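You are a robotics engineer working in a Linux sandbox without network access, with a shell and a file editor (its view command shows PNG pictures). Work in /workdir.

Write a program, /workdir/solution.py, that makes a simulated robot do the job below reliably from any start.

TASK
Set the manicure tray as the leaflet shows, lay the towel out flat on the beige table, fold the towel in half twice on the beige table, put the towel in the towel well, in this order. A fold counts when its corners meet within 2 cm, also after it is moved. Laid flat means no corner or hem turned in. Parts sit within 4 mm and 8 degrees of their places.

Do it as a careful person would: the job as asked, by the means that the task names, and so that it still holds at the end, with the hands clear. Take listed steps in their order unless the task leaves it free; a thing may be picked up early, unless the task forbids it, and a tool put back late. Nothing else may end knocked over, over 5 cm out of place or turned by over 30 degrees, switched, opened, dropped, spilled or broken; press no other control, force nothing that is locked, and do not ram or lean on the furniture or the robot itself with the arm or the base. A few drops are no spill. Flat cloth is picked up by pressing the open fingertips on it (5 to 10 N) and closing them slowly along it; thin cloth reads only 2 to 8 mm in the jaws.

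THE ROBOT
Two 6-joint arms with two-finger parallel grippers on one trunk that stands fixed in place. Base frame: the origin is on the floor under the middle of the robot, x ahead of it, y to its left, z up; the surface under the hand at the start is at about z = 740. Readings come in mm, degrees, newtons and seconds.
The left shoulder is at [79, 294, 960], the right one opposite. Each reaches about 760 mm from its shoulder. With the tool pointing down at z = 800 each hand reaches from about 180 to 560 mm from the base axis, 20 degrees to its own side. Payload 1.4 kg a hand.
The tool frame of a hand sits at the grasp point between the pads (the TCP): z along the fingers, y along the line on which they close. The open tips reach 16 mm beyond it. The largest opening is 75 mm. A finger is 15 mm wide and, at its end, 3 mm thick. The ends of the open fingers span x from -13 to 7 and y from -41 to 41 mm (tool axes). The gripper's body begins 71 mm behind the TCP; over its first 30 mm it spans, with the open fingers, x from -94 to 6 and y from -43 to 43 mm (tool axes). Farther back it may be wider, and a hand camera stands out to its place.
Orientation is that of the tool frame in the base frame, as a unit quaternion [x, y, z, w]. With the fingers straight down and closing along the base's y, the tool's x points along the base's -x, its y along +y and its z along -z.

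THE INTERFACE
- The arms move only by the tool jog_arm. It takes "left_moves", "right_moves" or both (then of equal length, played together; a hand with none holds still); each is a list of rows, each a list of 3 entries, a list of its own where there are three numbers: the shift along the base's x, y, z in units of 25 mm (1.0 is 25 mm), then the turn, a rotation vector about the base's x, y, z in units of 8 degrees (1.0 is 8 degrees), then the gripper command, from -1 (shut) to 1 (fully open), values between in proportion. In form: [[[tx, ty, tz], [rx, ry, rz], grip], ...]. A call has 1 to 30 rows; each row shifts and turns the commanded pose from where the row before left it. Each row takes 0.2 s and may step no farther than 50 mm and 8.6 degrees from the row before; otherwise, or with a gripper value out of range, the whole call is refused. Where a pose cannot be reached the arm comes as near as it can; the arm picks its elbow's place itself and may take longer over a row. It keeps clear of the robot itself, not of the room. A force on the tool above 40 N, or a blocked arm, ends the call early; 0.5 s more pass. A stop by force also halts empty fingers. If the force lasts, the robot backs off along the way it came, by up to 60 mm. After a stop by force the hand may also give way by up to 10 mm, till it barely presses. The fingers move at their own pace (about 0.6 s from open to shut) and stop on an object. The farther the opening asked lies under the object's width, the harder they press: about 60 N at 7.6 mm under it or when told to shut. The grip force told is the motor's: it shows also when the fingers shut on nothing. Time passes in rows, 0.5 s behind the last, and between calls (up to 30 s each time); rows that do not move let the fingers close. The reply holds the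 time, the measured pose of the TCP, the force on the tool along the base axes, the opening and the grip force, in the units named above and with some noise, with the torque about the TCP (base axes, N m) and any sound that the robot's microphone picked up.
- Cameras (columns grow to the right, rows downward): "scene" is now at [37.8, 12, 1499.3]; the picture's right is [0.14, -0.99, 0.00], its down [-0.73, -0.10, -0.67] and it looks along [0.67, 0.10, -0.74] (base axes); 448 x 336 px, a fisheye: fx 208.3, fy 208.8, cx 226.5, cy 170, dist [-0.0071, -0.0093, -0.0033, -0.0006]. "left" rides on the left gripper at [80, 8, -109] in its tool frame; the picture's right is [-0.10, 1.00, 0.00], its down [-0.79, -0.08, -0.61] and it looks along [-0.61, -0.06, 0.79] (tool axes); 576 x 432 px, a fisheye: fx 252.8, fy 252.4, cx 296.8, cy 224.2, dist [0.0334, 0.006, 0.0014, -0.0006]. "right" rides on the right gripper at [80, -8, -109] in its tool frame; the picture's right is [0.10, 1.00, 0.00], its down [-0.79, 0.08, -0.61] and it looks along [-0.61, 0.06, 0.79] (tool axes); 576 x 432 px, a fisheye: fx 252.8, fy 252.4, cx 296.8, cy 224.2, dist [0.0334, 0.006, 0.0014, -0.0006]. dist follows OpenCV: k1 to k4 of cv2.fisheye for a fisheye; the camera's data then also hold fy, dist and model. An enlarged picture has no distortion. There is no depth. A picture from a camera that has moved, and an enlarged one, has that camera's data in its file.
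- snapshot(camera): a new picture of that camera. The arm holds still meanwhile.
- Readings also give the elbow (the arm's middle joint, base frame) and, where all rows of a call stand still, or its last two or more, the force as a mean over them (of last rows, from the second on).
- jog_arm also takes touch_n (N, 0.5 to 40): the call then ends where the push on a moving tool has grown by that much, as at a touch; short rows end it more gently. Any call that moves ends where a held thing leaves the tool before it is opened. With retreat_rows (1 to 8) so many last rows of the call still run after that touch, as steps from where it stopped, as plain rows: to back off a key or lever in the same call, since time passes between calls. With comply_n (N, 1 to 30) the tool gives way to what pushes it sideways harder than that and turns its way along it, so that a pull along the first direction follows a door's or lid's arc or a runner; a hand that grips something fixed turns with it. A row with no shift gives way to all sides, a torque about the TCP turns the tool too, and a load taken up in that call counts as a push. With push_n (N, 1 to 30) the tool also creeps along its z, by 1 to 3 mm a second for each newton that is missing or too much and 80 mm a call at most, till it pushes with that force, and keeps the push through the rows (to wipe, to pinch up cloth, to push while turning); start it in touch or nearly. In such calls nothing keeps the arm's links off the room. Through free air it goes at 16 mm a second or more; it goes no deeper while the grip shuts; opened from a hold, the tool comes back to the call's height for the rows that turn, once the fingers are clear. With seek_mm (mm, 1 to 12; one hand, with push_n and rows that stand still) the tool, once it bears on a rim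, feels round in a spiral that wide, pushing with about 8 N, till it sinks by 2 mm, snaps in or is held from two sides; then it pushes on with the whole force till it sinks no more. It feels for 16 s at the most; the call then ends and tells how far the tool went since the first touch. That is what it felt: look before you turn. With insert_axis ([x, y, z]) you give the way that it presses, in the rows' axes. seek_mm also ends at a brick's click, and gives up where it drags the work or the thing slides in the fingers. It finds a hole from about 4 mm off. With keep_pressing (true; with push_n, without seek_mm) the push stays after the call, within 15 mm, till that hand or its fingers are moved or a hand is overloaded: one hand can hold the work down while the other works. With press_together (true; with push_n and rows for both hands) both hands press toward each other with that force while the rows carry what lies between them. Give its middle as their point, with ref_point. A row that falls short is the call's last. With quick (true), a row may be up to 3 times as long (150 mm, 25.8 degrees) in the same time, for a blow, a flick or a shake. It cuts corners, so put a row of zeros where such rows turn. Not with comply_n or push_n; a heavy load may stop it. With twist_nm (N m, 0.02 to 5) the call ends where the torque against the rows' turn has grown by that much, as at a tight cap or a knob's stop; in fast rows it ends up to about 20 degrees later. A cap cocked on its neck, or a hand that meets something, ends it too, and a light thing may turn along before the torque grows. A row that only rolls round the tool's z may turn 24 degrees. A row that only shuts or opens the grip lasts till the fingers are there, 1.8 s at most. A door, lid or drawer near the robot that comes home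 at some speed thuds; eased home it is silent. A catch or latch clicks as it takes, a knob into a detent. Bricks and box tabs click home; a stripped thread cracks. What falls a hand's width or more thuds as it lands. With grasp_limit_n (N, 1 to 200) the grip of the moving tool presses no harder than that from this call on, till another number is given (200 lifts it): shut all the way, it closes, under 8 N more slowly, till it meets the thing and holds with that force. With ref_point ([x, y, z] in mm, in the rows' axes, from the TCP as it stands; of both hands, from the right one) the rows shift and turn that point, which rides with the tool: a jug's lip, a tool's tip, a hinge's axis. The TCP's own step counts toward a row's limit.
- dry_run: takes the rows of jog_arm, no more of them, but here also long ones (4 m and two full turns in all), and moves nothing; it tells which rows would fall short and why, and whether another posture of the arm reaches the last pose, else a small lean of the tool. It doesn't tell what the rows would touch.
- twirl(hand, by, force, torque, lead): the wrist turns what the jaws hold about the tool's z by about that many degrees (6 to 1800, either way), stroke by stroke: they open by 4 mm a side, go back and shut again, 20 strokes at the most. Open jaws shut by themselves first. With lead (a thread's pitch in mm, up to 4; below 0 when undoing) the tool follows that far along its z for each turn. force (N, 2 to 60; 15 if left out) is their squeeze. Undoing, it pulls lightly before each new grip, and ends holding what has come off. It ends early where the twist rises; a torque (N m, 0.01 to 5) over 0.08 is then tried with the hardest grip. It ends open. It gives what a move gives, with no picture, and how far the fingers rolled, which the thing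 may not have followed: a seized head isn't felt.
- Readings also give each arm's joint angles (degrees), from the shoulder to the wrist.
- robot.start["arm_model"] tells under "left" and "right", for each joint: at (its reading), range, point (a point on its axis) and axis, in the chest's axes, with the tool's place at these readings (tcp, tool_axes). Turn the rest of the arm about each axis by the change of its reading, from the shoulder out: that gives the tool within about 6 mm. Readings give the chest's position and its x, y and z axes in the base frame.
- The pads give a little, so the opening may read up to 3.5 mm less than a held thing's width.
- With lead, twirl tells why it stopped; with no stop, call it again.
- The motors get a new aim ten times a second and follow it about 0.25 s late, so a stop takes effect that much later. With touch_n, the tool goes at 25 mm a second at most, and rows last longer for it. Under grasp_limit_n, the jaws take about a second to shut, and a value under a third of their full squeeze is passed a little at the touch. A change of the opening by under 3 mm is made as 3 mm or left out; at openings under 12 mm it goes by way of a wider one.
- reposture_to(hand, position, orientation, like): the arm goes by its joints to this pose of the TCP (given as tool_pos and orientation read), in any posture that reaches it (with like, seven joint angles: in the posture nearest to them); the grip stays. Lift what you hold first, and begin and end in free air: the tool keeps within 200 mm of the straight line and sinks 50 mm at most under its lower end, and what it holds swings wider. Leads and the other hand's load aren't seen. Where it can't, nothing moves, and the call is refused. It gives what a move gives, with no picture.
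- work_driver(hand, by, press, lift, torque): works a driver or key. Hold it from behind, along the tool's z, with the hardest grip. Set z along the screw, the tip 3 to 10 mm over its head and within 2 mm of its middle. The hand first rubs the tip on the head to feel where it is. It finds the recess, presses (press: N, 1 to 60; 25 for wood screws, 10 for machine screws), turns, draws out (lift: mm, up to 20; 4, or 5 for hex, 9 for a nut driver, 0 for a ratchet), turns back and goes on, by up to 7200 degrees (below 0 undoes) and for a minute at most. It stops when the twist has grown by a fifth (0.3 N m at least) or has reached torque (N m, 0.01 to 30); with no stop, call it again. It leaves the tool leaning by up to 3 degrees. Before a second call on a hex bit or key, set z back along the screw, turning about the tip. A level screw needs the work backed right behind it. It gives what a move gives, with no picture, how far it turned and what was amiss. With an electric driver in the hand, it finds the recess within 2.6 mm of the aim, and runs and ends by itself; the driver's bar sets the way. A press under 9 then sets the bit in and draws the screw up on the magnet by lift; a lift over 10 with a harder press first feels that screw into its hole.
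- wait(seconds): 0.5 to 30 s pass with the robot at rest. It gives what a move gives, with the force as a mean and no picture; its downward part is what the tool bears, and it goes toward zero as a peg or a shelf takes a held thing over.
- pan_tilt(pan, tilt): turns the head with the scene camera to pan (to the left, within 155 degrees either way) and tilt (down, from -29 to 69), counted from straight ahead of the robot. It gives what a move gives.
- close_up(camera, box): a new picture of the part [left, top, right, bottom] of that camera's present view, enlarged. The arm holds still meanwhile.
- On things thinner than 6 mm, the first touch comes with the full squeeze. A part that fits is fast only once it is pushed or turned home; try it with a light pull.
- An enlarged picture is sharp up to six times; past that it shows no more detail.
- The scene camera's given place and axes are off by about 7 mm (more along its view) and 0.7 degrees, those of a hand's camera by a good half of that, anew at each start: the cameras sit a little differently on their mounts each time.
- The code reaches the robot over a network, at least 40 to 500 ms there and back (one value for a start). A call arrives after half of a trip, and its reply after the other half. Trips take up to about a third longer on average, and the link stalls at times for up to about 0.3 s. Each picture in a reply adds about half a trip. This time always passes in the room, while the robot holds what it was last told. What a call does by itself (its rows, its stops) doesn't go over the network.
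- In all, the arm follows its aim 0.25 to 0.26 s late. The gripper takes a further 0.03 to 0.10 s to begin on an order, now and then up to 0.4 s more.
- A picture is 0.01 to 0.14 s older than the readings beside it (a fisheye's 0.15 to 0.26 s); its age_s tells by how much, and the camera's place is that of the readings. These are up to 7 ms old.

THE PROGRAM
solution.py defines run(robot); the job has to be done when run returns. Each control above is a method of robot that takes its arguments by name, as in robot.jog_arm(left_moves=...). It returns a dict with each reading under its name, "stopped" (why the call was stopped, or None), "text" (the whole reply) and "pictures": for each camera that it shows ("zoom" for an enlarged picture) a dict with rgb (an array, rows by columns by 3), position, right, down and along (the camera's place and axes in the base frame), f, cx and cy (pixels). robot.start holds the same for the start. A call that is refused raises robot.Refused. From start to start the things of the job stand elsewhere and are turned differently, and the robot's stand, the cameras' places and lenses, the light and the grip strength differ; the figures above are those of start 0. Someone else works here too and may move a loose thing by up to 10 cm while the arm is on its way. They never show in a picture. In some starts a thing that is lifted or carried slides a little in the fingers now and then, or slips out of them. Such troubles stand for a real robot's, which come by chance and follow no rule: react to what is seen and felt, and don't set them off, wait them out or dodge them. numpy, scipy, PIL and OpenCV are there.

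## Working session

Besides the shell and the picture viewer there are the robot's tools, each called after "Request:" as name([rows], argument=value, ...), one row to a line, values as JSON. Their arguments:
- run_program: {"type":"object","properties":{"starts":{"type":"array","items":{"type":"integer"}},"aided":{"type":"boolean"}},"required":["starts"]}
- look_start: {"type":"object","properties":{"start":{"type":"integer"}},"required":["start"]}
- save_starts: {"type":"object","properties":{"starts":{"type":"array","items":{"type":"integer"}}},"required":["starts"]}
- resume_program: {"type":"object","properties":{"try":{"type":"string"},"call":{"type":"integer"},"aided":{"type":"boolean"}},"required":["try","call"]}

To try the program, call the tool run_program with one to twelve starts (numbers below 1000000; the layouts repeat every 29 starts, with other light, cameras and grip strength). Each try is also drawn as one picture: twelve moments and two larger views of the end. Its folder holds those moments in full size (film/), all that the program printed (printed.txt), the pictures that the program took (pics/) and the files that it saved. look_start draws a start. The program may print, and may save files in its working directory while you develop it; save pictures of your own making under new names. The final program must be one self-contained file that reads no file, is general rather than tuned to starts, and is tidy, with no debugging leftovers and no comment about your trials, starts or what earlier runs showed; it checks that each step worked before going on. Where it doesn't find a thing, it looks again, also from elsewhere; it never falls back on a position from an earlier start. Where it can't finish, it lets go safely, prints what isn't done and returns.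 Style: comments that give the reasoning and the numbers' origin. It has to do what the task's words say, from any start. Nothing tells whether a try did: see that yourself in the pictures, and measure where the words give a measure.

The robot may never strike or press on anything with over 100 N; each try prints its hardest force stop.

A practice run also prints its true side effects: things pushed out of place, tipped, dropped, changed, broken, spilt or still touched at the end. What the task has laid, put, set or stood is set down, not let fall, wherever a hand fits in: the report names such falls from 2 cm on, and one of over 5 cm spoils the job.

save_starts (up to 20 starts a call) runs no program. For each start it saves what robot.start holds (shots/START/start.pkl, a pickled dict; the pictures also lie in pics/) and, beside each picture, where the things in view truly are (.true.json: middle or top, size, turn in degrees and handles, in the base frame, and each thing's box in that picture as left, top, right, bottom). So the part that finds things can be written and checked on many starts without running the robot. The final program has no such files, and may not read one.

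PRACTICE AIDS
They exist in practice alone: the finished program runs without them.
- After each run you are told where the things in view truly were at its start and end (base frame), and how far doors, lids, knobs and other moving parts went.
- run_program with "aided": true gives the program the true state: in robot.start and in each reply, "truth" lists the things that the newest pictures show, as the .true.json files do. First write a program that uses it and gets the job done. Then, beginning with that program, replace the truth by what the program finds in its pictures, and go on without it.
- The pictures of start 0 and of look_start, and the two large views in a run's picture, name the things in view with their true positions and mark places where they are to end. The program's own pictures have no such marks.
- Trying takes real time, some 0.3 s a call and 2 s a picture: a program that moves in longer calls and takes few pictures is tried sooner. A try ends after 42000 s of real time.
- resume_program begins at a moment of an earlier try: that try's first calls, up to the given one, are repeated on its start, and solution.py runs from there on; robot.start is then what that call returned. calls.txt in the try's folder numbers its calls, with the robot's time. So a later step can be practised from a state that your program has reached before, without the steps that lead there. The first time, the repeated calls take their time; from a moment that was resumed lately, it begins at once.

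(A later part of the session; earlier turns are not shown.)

```bash
cd /workdir && ls runs/052_start6/ | head -80; sed -n 1,12p runs/052_start6/calls.txt | cut -c1-250; cat runs/052_start6/printed.txt | tail -20; sed -n '237,300p' runs/052_start6/calls.txt | cut -c1-230
```

```text
calls.txt
film
film.png
log.txt
pics
printed.txt
r001_survey.pkl
r002_pick_lotion.pkl
r003_held_lotion.pkl
r004_held_lotion.pkl
r005_pick_cleanser.pkl
r006_held_cleanser.pkl
r007_held_cleanser.pkl
r008_pick_block.pkl
r009_held_block.pkl
r010_held_block.pkl
r011_held_block.pkl
r012_pick_file.pkl
r013_held_file.pkl
r014_held_file.pkl
r015_set_file.pkl
r016_pick_cup.pkl
r017_held_cup.pkl
r018_survey.pkl
r019_pick_cup.pkl
r020_held_cup.pkl
r021_held_cup.pkl
r022_held_cup.pkl
r023_held_cup.pkl
r024_held_cup.pkl
r025_held_cup.pkl
r026_held_cup.pkl
r027_held_cup.pkl
r028_held_cup.pkl
r029_held_cup.pkl
r030_held_cup.pkl
r031_held_cup.pkl
r032_held_cup.pkl
r033_held_cup.pkl
r034_held_cup.pkl
r035_held_cup.pkl
r036_held_cup.pkl
r037_held_cup.pkl
r038_held_cup.pkl
r039_survey.pkl
r040_survey.pkl
r041_pick_cup.pkl
r042_survey.pkl
r043_survey.pkl
r044_pick_cup.pkl
r045_pick_cup.pkl
r046_survey.pkl
r047_survey.pkl
r048_pick_cup.pkl
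r049_survey.pkl
r050_survey.pkl
r051_pick_cup.pkl
r052_survey.pkl
r053_survey.pkl
r054_pick_cup.pkl
r055_pick_cup.pkl
r056_pick_cup.pkl
r057_survey.pkl
r058_survey.pkl
r059_pick_cup.pkl
r060_pick_jar.pkl
r061_held_jar.pkl
r062_held_jar.pkl
solution.py
1 1.3 s pan_tilt
2 1.6 s dry_run
3 6.1 s jog_arm
4 7.0 s reposture_to
5 7.3 s dry_run
6 11.3 s jog_arm
7 12.2 s reposture_to
8 12.5 s snapshot
9 12.9 s close_up
10 13.3 s snapshot
11 13.7 s close_up
12 14.1 s close_up
237 293.0 s close_up
238 293.7 s dry_run
239 298.8 s jog_arm
240 300.0 s jog_arm
241 300.2 s snapshot
242 300.6 s close_up
243 302.3 s jog_arm
244 303.4 s jog_arm
245 304.6 s jog_arm
246 306.4 s jog_arm
247 307.5 s jog_arm
248 310.5 s jog_arm
249 313.0 s jog_arm
250 313.3 s snapshot
251 314.3 s close_up
252 314.8 s dry_run
253 317.1 s jog_arm
254 318.1 s reposture_to
255 319.0 s reposture_to
256 322.6 s jog_arm
257 324.4 s jog_arm
258 324.7 s dry_run
259 329.6 s jog_arm
260 330.6 s reposture_to
261 330.9 s snapshot
262 331.2 s close_up
263 331.6 s close_up
264 332.3 s snapshot
265 332.7 s close_up
266 333.1 s close_up
267 333.6 s close_up
268 334.0 s close_up
269 334.4 s close_up
270 334.9 s close_up
271 335.3 s close_up
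272 335.8 s dry_run
273 339.7 s jog_arm
274 340.9 s jog_arm
275 341.1 s snapshot
276 341.5 s dry_run
277 343.9 s jog_arm
278 345.0 s jog_arm
279 345.3 s snapshot
280 345.7 s dry_run
281 347.6 s jog_arm
282 348.8 s jog_arm
283 349.1 s snapshot
284 352.3 s dry_run
285 356.7 s jog_arm
286 357.8 s jog_arm
287 358.1 s snapshot
288 358.5 s close_up
289 360.1 s jog_arm
290 361.5 s jog_arm
291 362.6 s jog_arm
292 363.8 s jog_arm
293 365.2 s jog_arm
294 367.1 s jog_arm
295 368.3 s jog_arm
296 371.3 s jog_arm
297 373.9 s jog_arm
298 374.1 s snapshot
299 374.9 s close_up
300 375.3 s close_up
```

View /workdir/runs/052_start6/film.png

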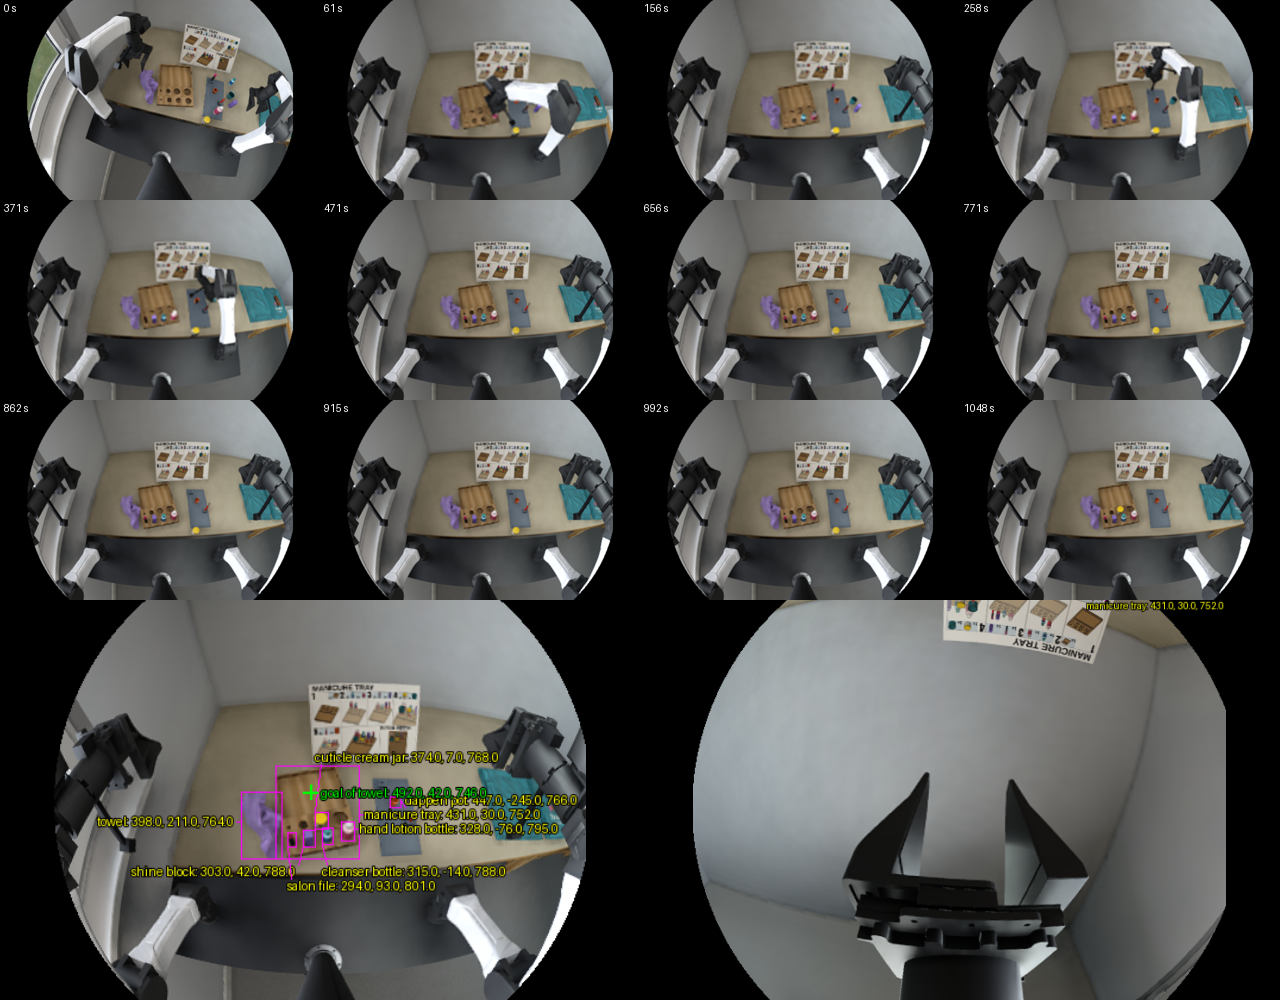

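```bash
cd /workdir && SZ=250 python tools/dumps.py 6 runs/052_start6/r01[6-9]_{pick,held}*.pkl runs/052_start6/r02*.pkl runs/052_start6/r03[0-8]*.pkl 2>&1 | tail -3; sed -n '300,440p' runs/052_start6/calls.txt | awk '{printf "%s %s %s; ", $1,$2,$4}'
```

```text
300 375.3 close_up; 301 375.9 dry_run; 302 381.3 jog_arm; 303 383.0 jog_arm; 304 383.3 snapshot; 305 384.2 close_up; 306 384.6 close_up; 307 385.1 dry_run; 308 386.7 jog_arm; 309 388.4 jog_arm; 310 388.7 snapshot; 311 389.5 close_up; 312 391.1 jog_arm; 313 392.2 jog_arm; 314 393.4 jog_arm; 315 394.5 jog_arm; 316 395.7 jog_arm; 317 396.9 jog_arm; 318 398.6 jog_arm; 319 399.8 jog_arm; 320 402.8 jog_arm; 321 403.9 jog_arm; 322 405.9 jog_arm; 323 407.1 jog_arm; 324 410.0 jog_arm; 325 411.2 jog_arm; 326 412.8 jog_arm; 327 414.3 jog_arm; 328 414.6 snapshot; 329 415.4 close_up; 330 417.0 jog_arm; 331 418.1 jog_arm; 332 419.3 jog_arm; 333 420.4 jog_arm; 334 421.6 jog_arm; 335 422.8 jog_arm; 336 424.5 jog_arm; 337 425.7 jog_arm; 338 427.7 jog_arm; 339 428.8 jog_arm; 340 431.6 jog_arm; 341 432.8 jog_arm; 342 434.3 jog_arm; 343 435.9 jog_arm; 344 436.1 snapshot; 345 437.0 close_up; 346 437.4 close_up; 347 439.4 jog_arm; 348 439.6 dry_run; 349 445.6 jog_arm; 350 446.5 reposture_to; 351 446.8 snapshot; 352 447.2 close_up; 353 447.6 snapshot; 354 448.4 close_up; 355 448.9 close_up; 356 449.3 snapshot; 357 450.2 close_up; 358 450.6 close_up; 359 451.0 snapshot; 360 451.8 close_up; 361 452.2 close_up; 362 452.6 snapshot; 363 453.5 close_up; 364 453.9 close_up; 365 454.3 snapshot; 366 455.2 close_up; 367 455.6 close_up; 368 456.1 snapshot; 369 456.9 close_up; 370 457.3 close_up; 371 457.7 snapshot; 372 458.6 close_up; 373 459.0 snapshot; 374 459.9 close_up; 375 460.3 snapshot; 376 461.2 close_up; 377 461.6 snapshot; 378 462.5 close_up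; 379 462.9 snapshot; 380 463.8 close_up; 381 464.2 snapshot; 382 465.1 close_up; 383 465.5 snapshot; 384 466.3 close_up; 385 466.8 snapshot; 386 467.6 close_up; 387 469.6 jog_arm; 388 469.8 snapshot; 389 470.3 close_up; 390 470.8 close_up; 391 471.4 snapshot; 392 471.8 close_up; 393 472.2 close_up; 394 472.6 close_up; 395 473.1 close_up; 396 473.5 close_up; 397 473.9 close_up; 398 474.4 close_up; 399 474.9 dry_run; 400 478.9 jog_arm; 401 480.0 jog_arm; 402 480.3 snapshot; 403 480.7 dry_run; 404 483.1 jog_arm; 405 484.2 jog_arm; 406 484.5 snapshot; 407 484.9 dry_run; 408 486.8 jog_arm; 409 488.0 jog_arm; 410 488.3 snapshot; 411 489.5 dry_run; 412 493.3 jog_arm; 413 494.3 reposture_to; 414 494.6 snapshot; 415 494.9 close_up; 416 495.4 close_up; 417 495.8 close_up; 418 496.2 close_up; 419 496.6 close_up; 420 497.1 close_up; 421 497.5 close_up; 422 497.9 close_up; 423 498.3 close_up; 424 498.8 close_up; 425 499.2 dry_run; 426 503.4 jog_arm; 427 504.5 jog_arm; 428 504.8 snapshot; 429 505.2 dry_run; 430 508.1 jog_arm; 431 509.3 jog_arm; 432 509.6 snapshot; 433 510.0 dry_run; 434 512.4 jog_arm; 435 513.5 jog_arm; 436 513.8 snapshot; 437 514.2 dry_run; 438 516.8 jog_arm; 439 518.0 jog_arm; 440 518.2 snapshot; 
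```

View /workdir/v/m.png

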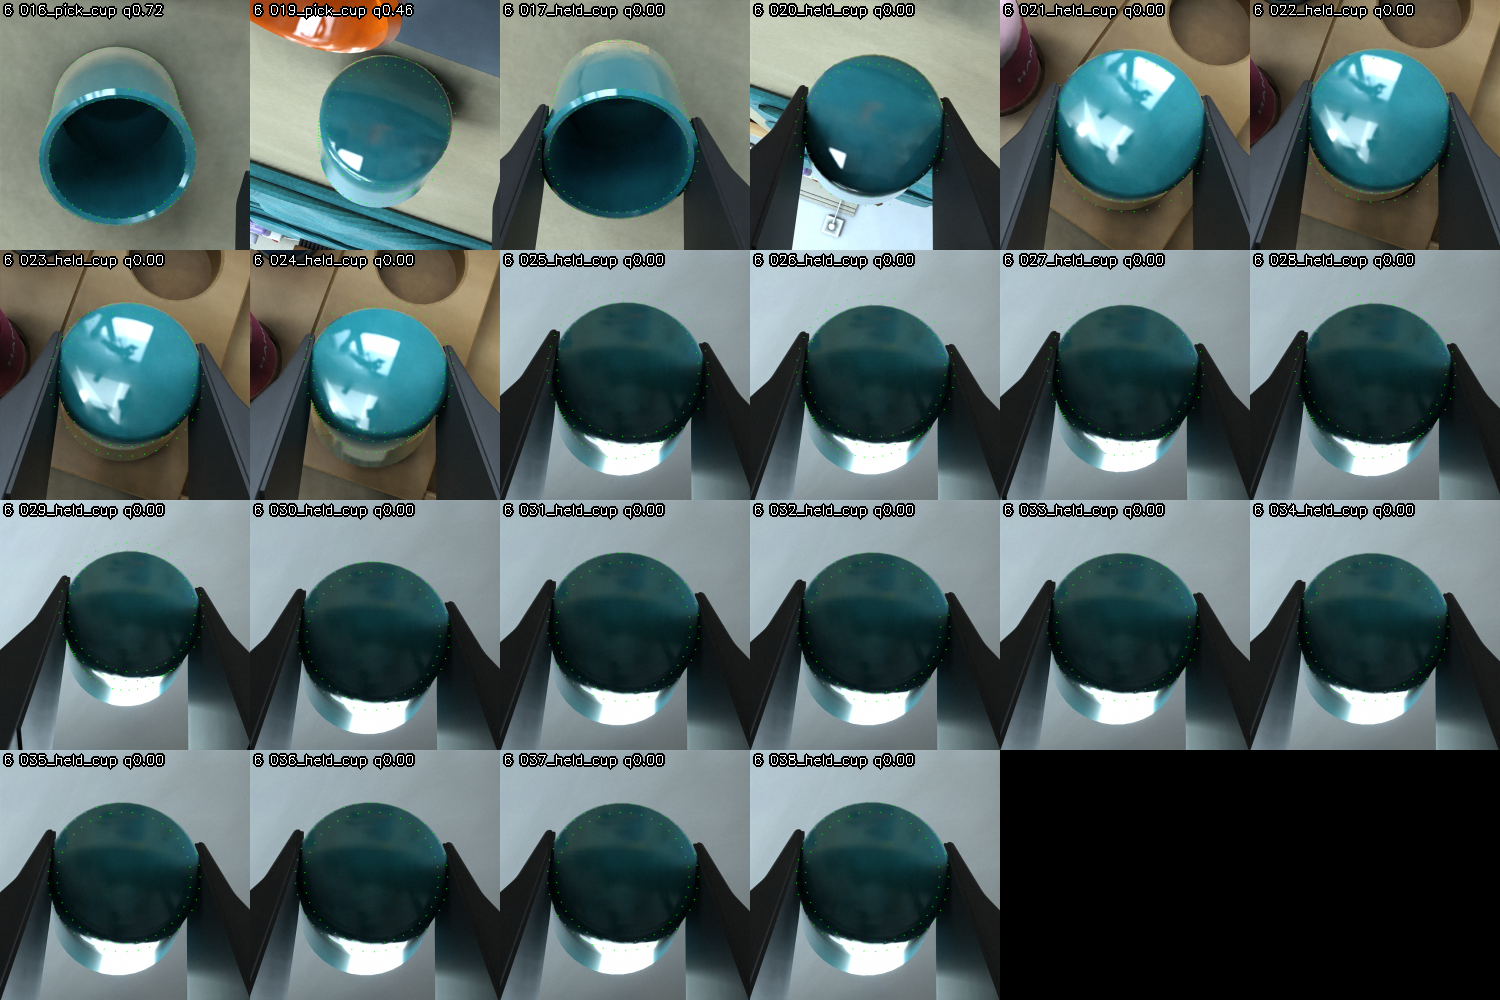

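```bash
cd /workdir && cat src/h_part.py src/i_find.py
```

```text
# Paints, read off close-ups against white in the table's light: log(red / green),
# log(blue / green), and the least and the greatest log brightness.
PAINTS = {
    "magenta": (1.1, 0.55, -1.2, 0.4), "pink": (0.25, 0.11, -0.7, 1.0), "white": (0.0, 0.0, -0.5, 1.2),
    "blue": (-0.9, 0.6, -1.6, 0.1), "sky": (-0.32, 0.11, -0.7, 0.9), "teal": (-0.85, 0.03, -2.0, 0.3),
    "purple": (0.2, 0.55, -1.2, 0.5), "black": (0.0, 0.1, -3.0, -1.2), "yellow": (0.13, -0.95, -0.5, 0.8),
    "red": (1.27, -0.22, -1.2, 0.2), "orange": (0.85, -1.0, -1.9, 0.2), "slate": (-0.12, 0.17, -1.1, 0.1),
    "teal lip": (-0.7, 0.03, -1.8, 0.6), "orange lip": (0.8, -0.9, -1.6, 0.6)}
TABLE_TINT = np.array([0.05, 0.0, -0.15])


def likeness(colours, paints, shade=0.0):
    """How well log colours match paints, from 0 to 1. Gloss and blur change the depth of a hue, but not its kind.

    In the shade of a hand a paint may be so much darker, and what is nearly black shows no hue."""
    chroma, hue, light = colours[..., ::2] - colours[..., 1:2], paints[..., :2], colours.mean(-1)
    size = np.linalg.norm(hue, axis=-1)
    depth = np.clip((chroma * hue).sum(-1) / (size ** 2 + 1e-6), 0.65, 1.45)
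    off = np.sum((chroma - depth[..., None] * hue) ** 2, -1) / (0.055 + 0.12 * size) ** 2
    beyond = np.maximum(np.maximum(paints[..., 2] - shade - light, light - paints[..., 3]), 0) / 0.2
    return np.exp(-0.5 * (off * (np.clip(light + 2.1, 0, 1) if shade else 1) + beyond ** 2))


class Shape:
    """A thing's form in its own axes: the origin under its foot, z up along it.

    Bands are (height, half width, paint below) from the foot up; over a cup's lip they go down again. The
    section is round, or with depth a rectangle that is so many times as deep as wide. grips are heights
    at which the pads may hold it. A glossy side mirrors the table for so many mm from its outline."""

    def __init__(self, bands, key=None, grips=(), depth=None, gloss=0.5):
        z, r = np.array([band[:2] for band in bands], float).T
        self.height, self.key, self.grips, self.depth, self.gloss = z.max(), key, grips, depth, gloss
        self.half = r.max() * np.array([1.0, depth or 1.0])
        hollow = z[-1] < self.height
        self.profile = (z[:-2], r[:-2]) if hollow else (z, r)
        turn = np.radians(np.arange(0, 360, 9))
        section = np.c_[np.cos(turn), np.sin(turn)] if depth is None else np.array([[1, -1], [1, 1], [-1, 1], [-1, -1]]) * [1, depth]
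        rings = np.array([np.c_[b * section, np.full(len(section), a)] for a, b in zip(np.r_[0, z, z[-1] - 300 * hollow], np.r_[0, r, 0])])
        onward = np.roll(rings, -1, 1)
        normals = np.cross(onward[1:] - rings[:-1], rings[1:] - onward[:-1])
        normals /= np.linalg.norm(normals, axis=-1, keepdims=True)
        names = [band[2] for band in bands] + [bands[0 if hollow else -1][2]]
        samples = []
        for k in range(1, len(rings) - 1):
            for i in range(len(section)):
                # An edge runs round the ring, and another one up from it; the face on its left comes first.
                edges = [(rings[k, i], onward[k, i], (k, i), (k - 1, i)), (rings[k, i], rings[k + 1, i], (k, i - 1), (k, i))]
                for a, b, left, right in edges[:2 - (k == len(rings) - 2)]:
                    length = np.linalg.norm(b - a)
                    count = int(length / (3.5 + self.half[0] / 20)) + 1
                    # The edges of a lip have the same hue on both sides.
                    apart = not (hollow and k >= len(z) - 2)
                    samples += [np.r_[a + (b - a) * (j + 0.5) / count, (b - a) / length, normals[left], normals[right],
                                      PAINTS[names[left[0]]], apart, PAINTS[names[right[0]]], apart, length / count] for j in range(count)]
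        self.points, self.along, *self.normals, left, right, self.weights = np.split(np.array(samples), [3, 6, 9, 12, 17, 22], 1)
        self.paints = left, right

    def edges(self, eye):
        """The outline and the borders between paints as seen from eye: points, their way along, the way out of
        the paint across the line of sight, that paint with whether another hue lies beyond, and weights."""
        sight = eye - self.points
        left, right = ((normal * sight).sum(1) > 0 for normal in self.normals)
        shown = (left != right) | left & (self.paints[0] != self.paints[1]).any(1)
        points, along, left = self.points[shown], self.along[shown], left[shown, None]
        sight = sight[shown] / np.linalg.norm(sight[shown], axis=1, keepdims=True)
        out = np.cross(along, sight) * np.where(left, 1, -1)
        size = np.linalg.norm(out, axis=1)
        # One part of the thing may hide another.
        way = points[:, None] + sight[:, None] * np.arange(1.5, 45, 3)[:, None]
        wide = np.hypot(way[..., 0], way[..., 1]) if self.depth is None else np.abs(way[..., :2] / [1, self.depth]).max(-1)
        free = (wide > np.interp(way[..., 2], *self.profile, 0, 0) - 0.5).all(1) & (size > 0.2)
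        columns = points, along, out / (size[:, None] + 1e-9), np.where(left, *(p[shown] for p in self.paints)), self.weights[shown, 0] * size
        return [column[free] for column in columns]


def block_shape(depth):
    return Shape([(0, 11.3, "purple"), (1.2, 12.5, "purple"), (83.8, 12.5, "purple"), (85, 11.3, "purple")], ("purple", 42), (42, 56, 70), depth)


# Measured in close-ups. A key is the paint that a part is looked for by, and the height of that paint's middle.
SHAPES = {
    "cleanser": Shape([(0, 13.9, "sky"), (1, 15.1, "sky"), (21, 15.4, "sky"), (51.6, 15.4, "blue"), (59, 15, "sky"), (62, 13.1, "sky"),
                       (65.5, 10.1, "sky"), (82.8, 10.1, "teal"), (84, 8.8, "teal")], ("blue", 36), (38, 48)),
    "lotion": Shape([(0, 16.7, "pink"), (1.4, 18.1, "pink"), (21.5, 18.4, "pink"), (66.8, 18.4, "magenta"), (73.4, 18, "pink"),
                     (76.4, 16.1, "pink"), (80.9, 10.1, "pink"), (97.5, 10.1, "white"), (99, 9, "white")], ("magenta", 44), (45, 60)),
    "file": Shape([(0, 8, "black"), (75, 8, "black"), (110, 8, "magenta")], ("magenta", 92), (60, 75, 92), 0.25),
    "block": block_shape(1.0),
    "jar": Shape([(0, 18.7, "white"), (1.5, 20.3, "white"), (31.7, 20.6, "white"), (31.7, 21, "yellow"), (42.8, 21, "yellow"),
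                  (44, 20.1, "yellow")], ("yellow", 41), (36,)),
    "cup": Shape([(0, 21.6, "teal"), (0.4, 22.6, "teal"), (41, 24.4, "teal"), (42, 22.9, "teal lip"), (40.9, 21.5, "teal lip")],
                 ("teal", 32), (34,), gloss=4.0),
    "pusher": Shape([(0, 5, "red"), (2, 6.1, "red"), (68.4, 6.1, "red"), (78.6, 3.1, "red"), (78.6, 2.5, "red"), (100, 2.7, "white"),
                     (106.5, 4.2, "white"), (112, 2.5, "white")], ("red", 45), (45, 57)),
    "pot": Shape([(0, 13, "orange"), (0.5, 13.6, "orange"), (35.1, 15.5, "orange"), (36, 14.5, "orange lip"), (35, 13, "orange lip")],
                 ("orange", 22), (30,), gloss=4.0)}


class Sight:
    """A view in colours that don't depend on the light. Its camera may be off by doubt mm.

    fingers, (a view, a mask in it), tells where the gripper is in the way."""

    def __init__(self, view, table, room, doubt, fingers=None, shade=0.0):
        self.view, self.table, self.room, self.doubt, self.fingers, self.shade = view, table, room, doubt, fingers, shade
        self.image = cv2.GaussianBlur(log_colour(view.rgb), (0, 0), 0.7) - (table - TABLE_TINT).astype(np.float32)
        self.maps = {}

    def shows(self, points):
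        """Which points are in the picture, and neither down in a hole nor behind the gripper."""
        shown = self.view.inside(self.view.project(points), 3) & (points[..., 2] > self.room.floor(points, 0.0) - 9)
        return shown & (sample(self.fingers[1], self.fingers[0].project(points)) < 0.1) if self.fingers else shown

    def match(self, paint, points):
        """How much each of these points looks like the paint."""
        if paint not in self.maps:
            self.maps[paint] = cv2.GaussianBlur(likeness(self.image, np.float32(paint), self.shade), (0, 0), 1.0)
        return sample(self.maps[paint], self.view.project(points))

    def measure(self, thing, shift, reach):
        """Looks across each edge of the thing, reach mm either way, for a sharp step with its paint inside.

        Gives the edges, their ways out, by how many mm the step lies farther out, how clear it is, and weights."""
        points, along, out, paints, weights = thing.edges(self.view.p - shift)
        shown = self.shows(points + shift)
        if shown.sum() < 6:
            return np.zeros((0, 3)), np.zeros((0, 3)), np.zeros(0), np.zeros(0), np.zeros(0)
        points, along, out, paints, weights = (column[shown] for column in (points, along, out, paints, weights))
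        pixel = np.linalg.norm(points.mean(0) - self.view.p) / self.view.f[0]
        step = max(0.7 * pixel, reach / 14, 0.2)
        deep, count = 4 + int(thing.shape.gloss / step), int(reach / step) + 1
        s = step * np.arange(-count - deep, count + 5)
        across = (points + shift)[:, None] + s[:, None] * out[:, None]
        colours = np.mean([sample(self.image, self.view.project(across + mm * along[:, None])) for mm in (-1, 0, 1)], 0)
        like, light = likeness(colours, paints[:, None, :4], self.shade), np.exp(colours)
        k = deep + np.arange(2 * count + 1)
        # A shadow or a gleam fades over many pixels; an edge is what changes faster than that.
        fine, slow = (np.linalg.norm(light[:, k + n] - light[:, k - n], axis=2) / n for n in (1, 4))
        sharp = np.maximum(fine - slow, 0) / (light.mean((1, 2))[:, None] + 0.1)
        inside = np.max([like[:, k - n] for n in range(2, deep + 1)], 0)
        outside = likeness(colours[:, k + 3], paints[:, None, :4]) * paints[:, 4:]
        clear = (0.15 + 0.85 * inside) * (1 - 0.8 * outside)
        off, _ = best_peaks(s[k], np.sqrt(sharp) * ndimage.uniform_filter1d(clear, 3) * np.exp(-0.5 * (s[k] / reach) ** 2))
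        clear = (clear * sharp / (sharp + 0.05))[np.arange(len(off)), np.round(off / step).astype(int) + count]
        return points, out, off, clear * self.shows(points + shift + off[:, None] * out), weights / (1 + pixel ** 2)


def spread(axes, mm, degrees):
    """Information matrix of a pose that may be off by so much along and about these axes."""
    axes = np.kron(np.eye(2), axes)
    return axes @ np.diag(np.r_[np.ones(3) * mm, np.ones(3) * np.radians(degrees)] ** -2) @ axes.T


class Thing:
    """A shape at a place. Its support is the length of its edges that pictures bear out, and its quality their share."""

    def __init__(self, shape, p, R, quality=0.0, support=0.0):
        self.shape, self.p, self.R, self.quality, self.support = shape, np.array(p, float), R, quality, support

    @property
    def middle(self):
        return self.at(self.shape.height / 2)

    @property
    def tilt(self):
        return math.degrees(math.acos(np.clip(self.R[2, 2], -1, 1)))

    def at(self, height):
        return self.p + height * self.R[:, 2]

    def corners(self):
        a, b = self.shape.half
        return np.transpose(combinations([-a, a], [-b, b], [0, self.shape.height])) @ self.R.T + self.p

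    def solid(self):
        # Thin things are thickened, or they could slip between the points that stand for a finger.
        return Solid(self.middle, self.R, np.r_[np.maximum(self.shape.half, 6), self.shape.height / 2], self.shape.depth is None)

    def edges(self, eye):
        points, along, out, paints, weights = self.shape.edges((eye - self.p) @ self.R)
        return points @ self.R.T + self.p, along @ self.R.T, out @ self.R.T, paints, weights

    def scan(self, sights, shifts, mm):
        """For each shift of the thing, how well its paints lie mm inside its edges and not mm outside."""
        score, total = np.zeros(len(shifts)), np.full(len(shifts), 1e-6)
        for sight in sights:
            points, _, out, paints, weights = (column[::3] for column in self.edges(sight.view.p - shifts.mean(0)))
            for paint in set(map(tuple, paints)):
                same = (paints == paint).all(1)
                moved = points[same] + shifts[:, None]
                weight = sight.shows(moved) * weights[same]
                score += (weight * (sight.match(paint, moved - mm * out[same]) - sight.match(paint, moved + mm * out[same]))).sum(1)
                total += weight.sum(1)
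        return score / np.maximum(total, 0.4 * total.max())

    def fitted(self, sights, prior, reaches=(8, 5, 3, 2, 1.5)):
        """The thing moved on to its edges in these sights; each camera may shift across its view meanwhile."""
        thing, count = Thing(self.shape, self.p, self.R), len(sights)
        info, moved = np.diag(np.r_[np.zeros(6), np.repeat([sight.doubt ** -2 for sight in sights], 2)]), np.zeros(6 + 2 * count)
        info[:6, :6] = prior
        for reach in reaches:
            rows = []
            for k, sight in enumerate(sights):
                across = sight.view.R[:, :2]
                points, out, *found = sight.measure(thing, across @ moved[6 + 2 * k:8 + 2 * k], reach)
                rows.append((np.c_[out, np.cross(points - thing.middle, out), np.kron(np.eye(count)[k], out @ across)], *found))
            J, off, clear, weights = map(np.concatenate, zip(*rows))
            if len(J) < 6:
                return Thing(self.shape, self.p, self.R)
            # Neighbouring edges err together: 15 mm of edge count as one measure, good to 0.4 mm.
            d, _, left = robust_step(J, off, clear * weights / 15 / 0.4 ** 2, info, moved, max(0.7, reach / 2))
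            moved += d
            R = rot(d[3:6]) @ thing.R
            support = (clear * weights * np.exp(-left ** 2)).sum()
            thing = Thing(self.shape, thing.middle + d[:3] - R[:, 2] * self.shape.height / 2, R, support / weights.sum(), support)
        return thing


BOARD = Shape([(0, 150, "slate"), (8, 150, "slate")], depth=70 / 150)
HOLDERS = {"file holder": (113, 40), "pusher holder": (-35, -40)}       # on the board, from its middle
LEAFLET = Shape([(0, 210, "white"), (297, 210, "white")], depth=0.004)
SEEN = 0.3                                      # true fits have a quality of 0.4 to 0.8, false ones up to 0.25


def shifts(xs, ys):
    return np.transpose(combinations(xs, ys, [0.0]))


def finger_mask(view, pose, opening, holding):
    """Where the gripper hides things from its own camera. What it holds is hidden by the fingers' fronts alone."""
    mask = np.zeros(view.rgb.shape[:2], np.float32)
    x, y, z, _, side = HAND_SHAPE.T
    points = np.c_[x - 1, y + side * (opening + 2), z - 1]
    rail = np.transpose(combinations([-90, 7], np.arange(-60, 61, 20), [-100, -69]))
    for piece in [points[(side == s) & ((x > 5) | (not holding))] for s in (-0.5, 0.5)] + [rail]:
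        cv2.fillConvexPoly(mask, cv2.convexHull(view.project(piece @ pose[1].T + pose[0]).round().astype(np.int32)), 1.0)
    return mask if holding else cv2.dilate(mask, np.ones((9, 9)))


class Finder:
    """Finds the parts and what stands round them, and keeps the room's picture of them."""

    def __init__(self, rig):
        self.rig, self.room = rig, rig.room
        self.parts, self.board = {}, None

    def note(self, name, part):
        """Enters a part as standing or lying there; None while it is in a hand."""
        self.parts[name] = part
        self.room.solids.pop(name, None)
        if part:
            self.room.solids[name] = part.solid()

    def head_sight(self, points):
        return Sight(self.rig.close_view(points), self.rig.table_colour(), self.room, 2.5)

    def head_sights(self, low, high):
        """Enlarged pictures of a part of the table, in tiles of at most 300 mm."""
        xs, ys = (np.linspace(a, b, math.ceil((b - a) / 300) + 1) for a, b in zip(low, high))
        return [self.head_sight(np.transpose(combinations(xs[i:i + 2], ys[j:j + 2], [TABLE_Z, TABLE_Z + 70])))
                for i in range(len(xs) - 1) for j in range(len(ys) - 1)]

    def hand_sight(self, arm, doubt=0.01):
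        view = arm.look()
        fingers = finger_mask(view, arm.pose(), arm.opening, len(arm.load) > 0)
        bare = shifts(np.arange(self.rig.front + 10, 900, 6), np.arange(-700, self.rig.side, 6)) + TABLE_Z * UP
        px = view.project(bare[self.room.floor(bare, 15.0) == TABLE_Z])
        px = px[view.inside(px) & (np.linalg.norm(px - view.c, axis=1) < 290) & (sample(fingers, px) == 0)]
        px = np.unique(px.astype(int) // 6, axis=0) * 6
        return Sight(view, commonest(view.rgb[px[:, 1], px[:, 0]]), self.room, doubt, (view, fingers), 1.5 * (len(arm.load) > 0))

    def hide_behind_others(self, sight, thing):
        """Adds the parts that stand between the hand's camera and this thing to what is hidden in its sight."""
        view, mask = sight.fingers
        way = (thing.middle - view.p)[:2]
        for part in filter(None, self.parts.values()):
            if 0 < (part.middle - view.p)[:2] @ way < way @ way - 15 * np.linalg.norm(way):
                cv2.fillConvexPoly(mask, cv2.convexHull(view.project(part.edges(view.p)[0]).round().astype(np.int32)), 1.0)

    def closer(self, arm, sight, thing):
        return Sight(arm.look_closely(sight.view, thing.corners()), sight.table, self.room, sight.doubt, sight.fingers, sight.shade)

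    @staticmethod
    def best_of(guesses, sights, grid, mm, prior, count, reaches=(10, 6, 4, 3, 2, 1.5)):
        """Slides each guess over a grid, and fits the few that come out best."""
        scores = [guess.scan(sights, grid, mm) for guess in guesses]
        best = np.argsort([-score.max() for score in scores])[:count]
        return max((Thing(guesses[k].shape, guesses[k].p + grid[scores[k].argmax()], guesses[k].R).fitted(sights, prior, reaches)
                    for k in best), key=lambda thing: thing.quality)

    def find_board(self):
        """Finds the board with its two holders, anywhere before the right arm, and the first time the leaflet behind it."""
        sight = self.head_sight(np.transpose(combinations([self.rig.front, 720], [-560, -80], [TABLE_Z])))
        guesses = [Thing(BOARD, [self.rig.front + 200, -300, TABLE_Z], rz(turn)) for turn in range(-40, 41, 4)]
        board = self.best_of(guesses, [sight], shifts(np.arange(-120, 151, 10), np.arange(-200, 181, 10)), 6.0,
                             spread(np.eye(3), (30, 30, 0.1), (0.1, 0.1, 6)), 3)
        if board.quality < 0.15:
            if self.board:
                return
            raise Trouble("the board is not in view")
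        self.board, self.room.solids["board"] = board, Solid(board.middle, board.R, np.r_[BOARD.half, 4])
        for name, xy in HOLDERS.items():
            self.room.solids[name] = Solid(board.p + board.R @ at(xy, 14), board.R, [15, 15, 14])
        if "leaflet" not in self.room.solids:
            self.find_leaflet()

    def find_leaflet(self):
        """Finds the leaflet, which stands behind the board and leans back by 27 degrees."""
        guesses = [Thing(LEAFLET, self.board.p + [245, 115, 0], rz(turn) @ ry(27) @ rz(90)) for turn in range(-28, 29, 4)]
        sight, prior = self.head_sight(np.vstack([guess.corners() for guess in guesses])), spread(np.eye(3), (30, 30, 1), (2, 2, 6))
        leaflet = self.best_of(guesses, [sight], shifts(np.arange(-30, 41, 5), np.arange(-70, 71, 5)), 6.0, prior, 3, (10, 6, 4))
        # Its printed frame looks much like its edges, so fits are begun on either side.
        leaflet = max((Thing(LEAFLET, leaflet.p + shift, leaflet.R).fitted([sight], prior, (8, 6, 4, 4))
                       for shift in shifts(np.arange(-20, 41, 10), (-10, 0, 10))), key=lambda thing: thing.quality)
        self.room.solids["leaflet"] = leaflet.solid()

    def rested(self, part, sights):
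        """Fits a part again; one that is nearly upright or level is just so, as it rests on something flat."""
        shape, R, middle = part.shape, part.R, part.middle
        tilt = next((angle for angle in (0, 90) if abs(part.tilt - angle) < 7), None)
        if tilt is None:
            return part.fitted(sights, spread(np.eye(3), (6, 6, 3), 5))
        R = rot(unit(np.cross(UP, R[:, 2])) * math.radians(tilt - part.tilt)) @ R
        if tilt == 0:
            # In a holder or a hole the foot is 18 mm under the rim.
            floor = self.room.floor(part.p, 0.0)
            middle[2] = floor - HOLE_DEPTH * (floor > part.p[2] + 9) + shape.height / 2
        else:
            R = R @ rz(wrap(direction(R[2]), 90))
            middle[2] = self.room.floor(middle, 0.0) + shape.half[1]
        return Thing(shape, middle - R[:, 2] * shape.height / 2, R).fitted(sights, spread(np.eye(3), (6, 6, 1.5), (1 + tilt / 60,) * 2 + (10,)))

    @staticmethod
    def footed(part, sights):
        """Fits a part whose foot is held by its hole, while it may lean a little; the file far more across its flat."""
        prior, to_foot = spread(np.eye(3), (1.2, 1.2, 1.5), 3), np.eye(6)
        to_foot[:3, 3:] = np.cross(np.eye(3), part.p - part.middle).T
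        leans = [part.R @ rx(lean) for lean in ((-6, -3, 0, 3, 6) if part.shape.half[1] < 3 else (0,))]
        return max((Thing(part.shape, part.at(HOLE_DEPTH / 2) - R[:, 2] * HOLE_DEPTH / 2, R).fitted(sights, to_foot.T @ prior @ to_foot, (4, 3, 2, 1.5))
                    for R in leans), key=lambda thing: thing.quality)

    def search(self, name, sights, low, high):
        """Looks for a part, standing or lying, wherever the sights agree on a patch of its key paint."""
        shape, found = SHAPES[name], []
        spins = [0] if shape.depth is None else range(0, 90 if shape.depth == 1 else 180, 15)
        grid = np.dstack(np.meshgrid(np.arange(low[0], high[0], 4.0), np.arange(low[1], high[1], 4.0), [0.0]))
        floor = self.room.floor(grid, 0.0)
        floor[floor > TABLE_Z + TRAY_TOP] -= HOLE_DEPTH
        for turns, foot in (([rz(spin) for spin in spins], 0), ([rz(yaw) @ ry(90) @ rz(90) for yaw in range(0, 360, 15)], shape.half[1])):
            points = grid + (floor + foot + shape.key[1] * turns[0][2, 2])[..., None] * UP
            shown = np.array([sight.shows(points) for sight in sights])
            votes = (shown * [sight.match(PAINTS[shape.key[0]], points) for sight in sights]).sum(0) / (shown.sum(0) + 0.5)
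            # A large patch of the paint is the towel or the clothes.
            votes = cv2.GaussianBlur(votes, (0, 0), 1.2) - 1.2 * cv2.blur(votes, (23, 23))
            peaks = (votes == ndimage.maximum_filter(votes, 9)) & (votes > max(0.05, 0.4 * votes.max()))
            for point in points[peaks][np.argsort(-votes[peaks])[:3]]:
                near = [sight for sight in sights if sight.shows(point)]
                guesses = [Thing(shape, point - R[:, 2] * shape.key[1], R) for R in turns]
                best = self.best_of(guesses, near, shifts(*[np.arange(-16, 17, 4)] * 2), 2.5, spread(np.eye(3), (10, 10, 4), 15), 3)
                found.append(self.rested(best, near))
                if found[-1].quality > 0.55:
                    return found[-1]
        return max(found, key=lambda part: part.quality, default=None)

    def look_down_on(self, arm, target):
        """A sight of the target from 330 mm, in the half of the picture that the fingers leave free."""
        turn, pitch = combinations(range(-60, 61, 20), range(-10, 41, 10))
        R = tool_R(arm.heading(target) + turn, pitch)
        joints = arm.inverse(at(target, TABLE_Z + 20) - R @ (330 * unit([-0.31, 0, 0.95]) + arm.mount[0]), R)
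        cost = 0.2 * np.abs(turn) + np.abs(pitch) + 999 * (arm.margin(joints) < 6) + 999 * (self.room.gaps(arm, joints, 75.0) < 30)
        if cost.min() > 999:
            raise NoWay("no place to look from")
        self.room.travel(arm, joints[cost.argmin()], 75.0, 45.0)
        arm.jaws(75)
        return self.hand_sight(arm, 2.0)

    def survey(self, names):
        """Makes sure where these parts are. Those that are not where they were are looked for, from the head
        and from a hand: first round the board, then all over the table. Returns those that are not found."""
        rig, middle = self.rig, self.board.middle[:2]
        for wide, low, high, targets in (
                (False, (rig.front - 10, middle[1] - 380), middle + (350, 130), middle + [(-80, -120), (140, -60), (120, -230)]),
                (True, (rig.front - 10, -760), (790, rig.side), [(330, -540), (520, -330), (310, -200), rig.tray[:2]])):
            rig.rest_both()
            rig.overview()
            known = [name for name in names if self.parts.get(name)]
            sights = self.head_sights(low, high)
            names = [name for name in names if name not in known or self.parts[name].fitted(
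                sights + [self.head_sight(self.parts[name].corners())] * (not any(s.shows(self.parts[name].middle) for s in sights)),
                spread(np.eye(3), 1.0, 1.0), (4, 2)).quality < SEEN]
            if not names:
                break
            # Till they are found, they may be anywhere, and as tall as the tallest.
            self.room.solids["unknown"] = upright_box(at(low, TABLE_Z), at(high, TABLE_Z + 125))
            for target in targets:
                with contextlib.suppress(Trouble):
                    sights.append(self.look_down_on(rig.arms["right"], target))
            del self.room.solids["unknown"]
            for name in names:
                part = self.search(name, sights, low, high)
                self.note(name, part if part and part.quality > SEEN else None)
            names = [name for name in names if not self.parts[name]]
            if not names:
                break
        return names
```

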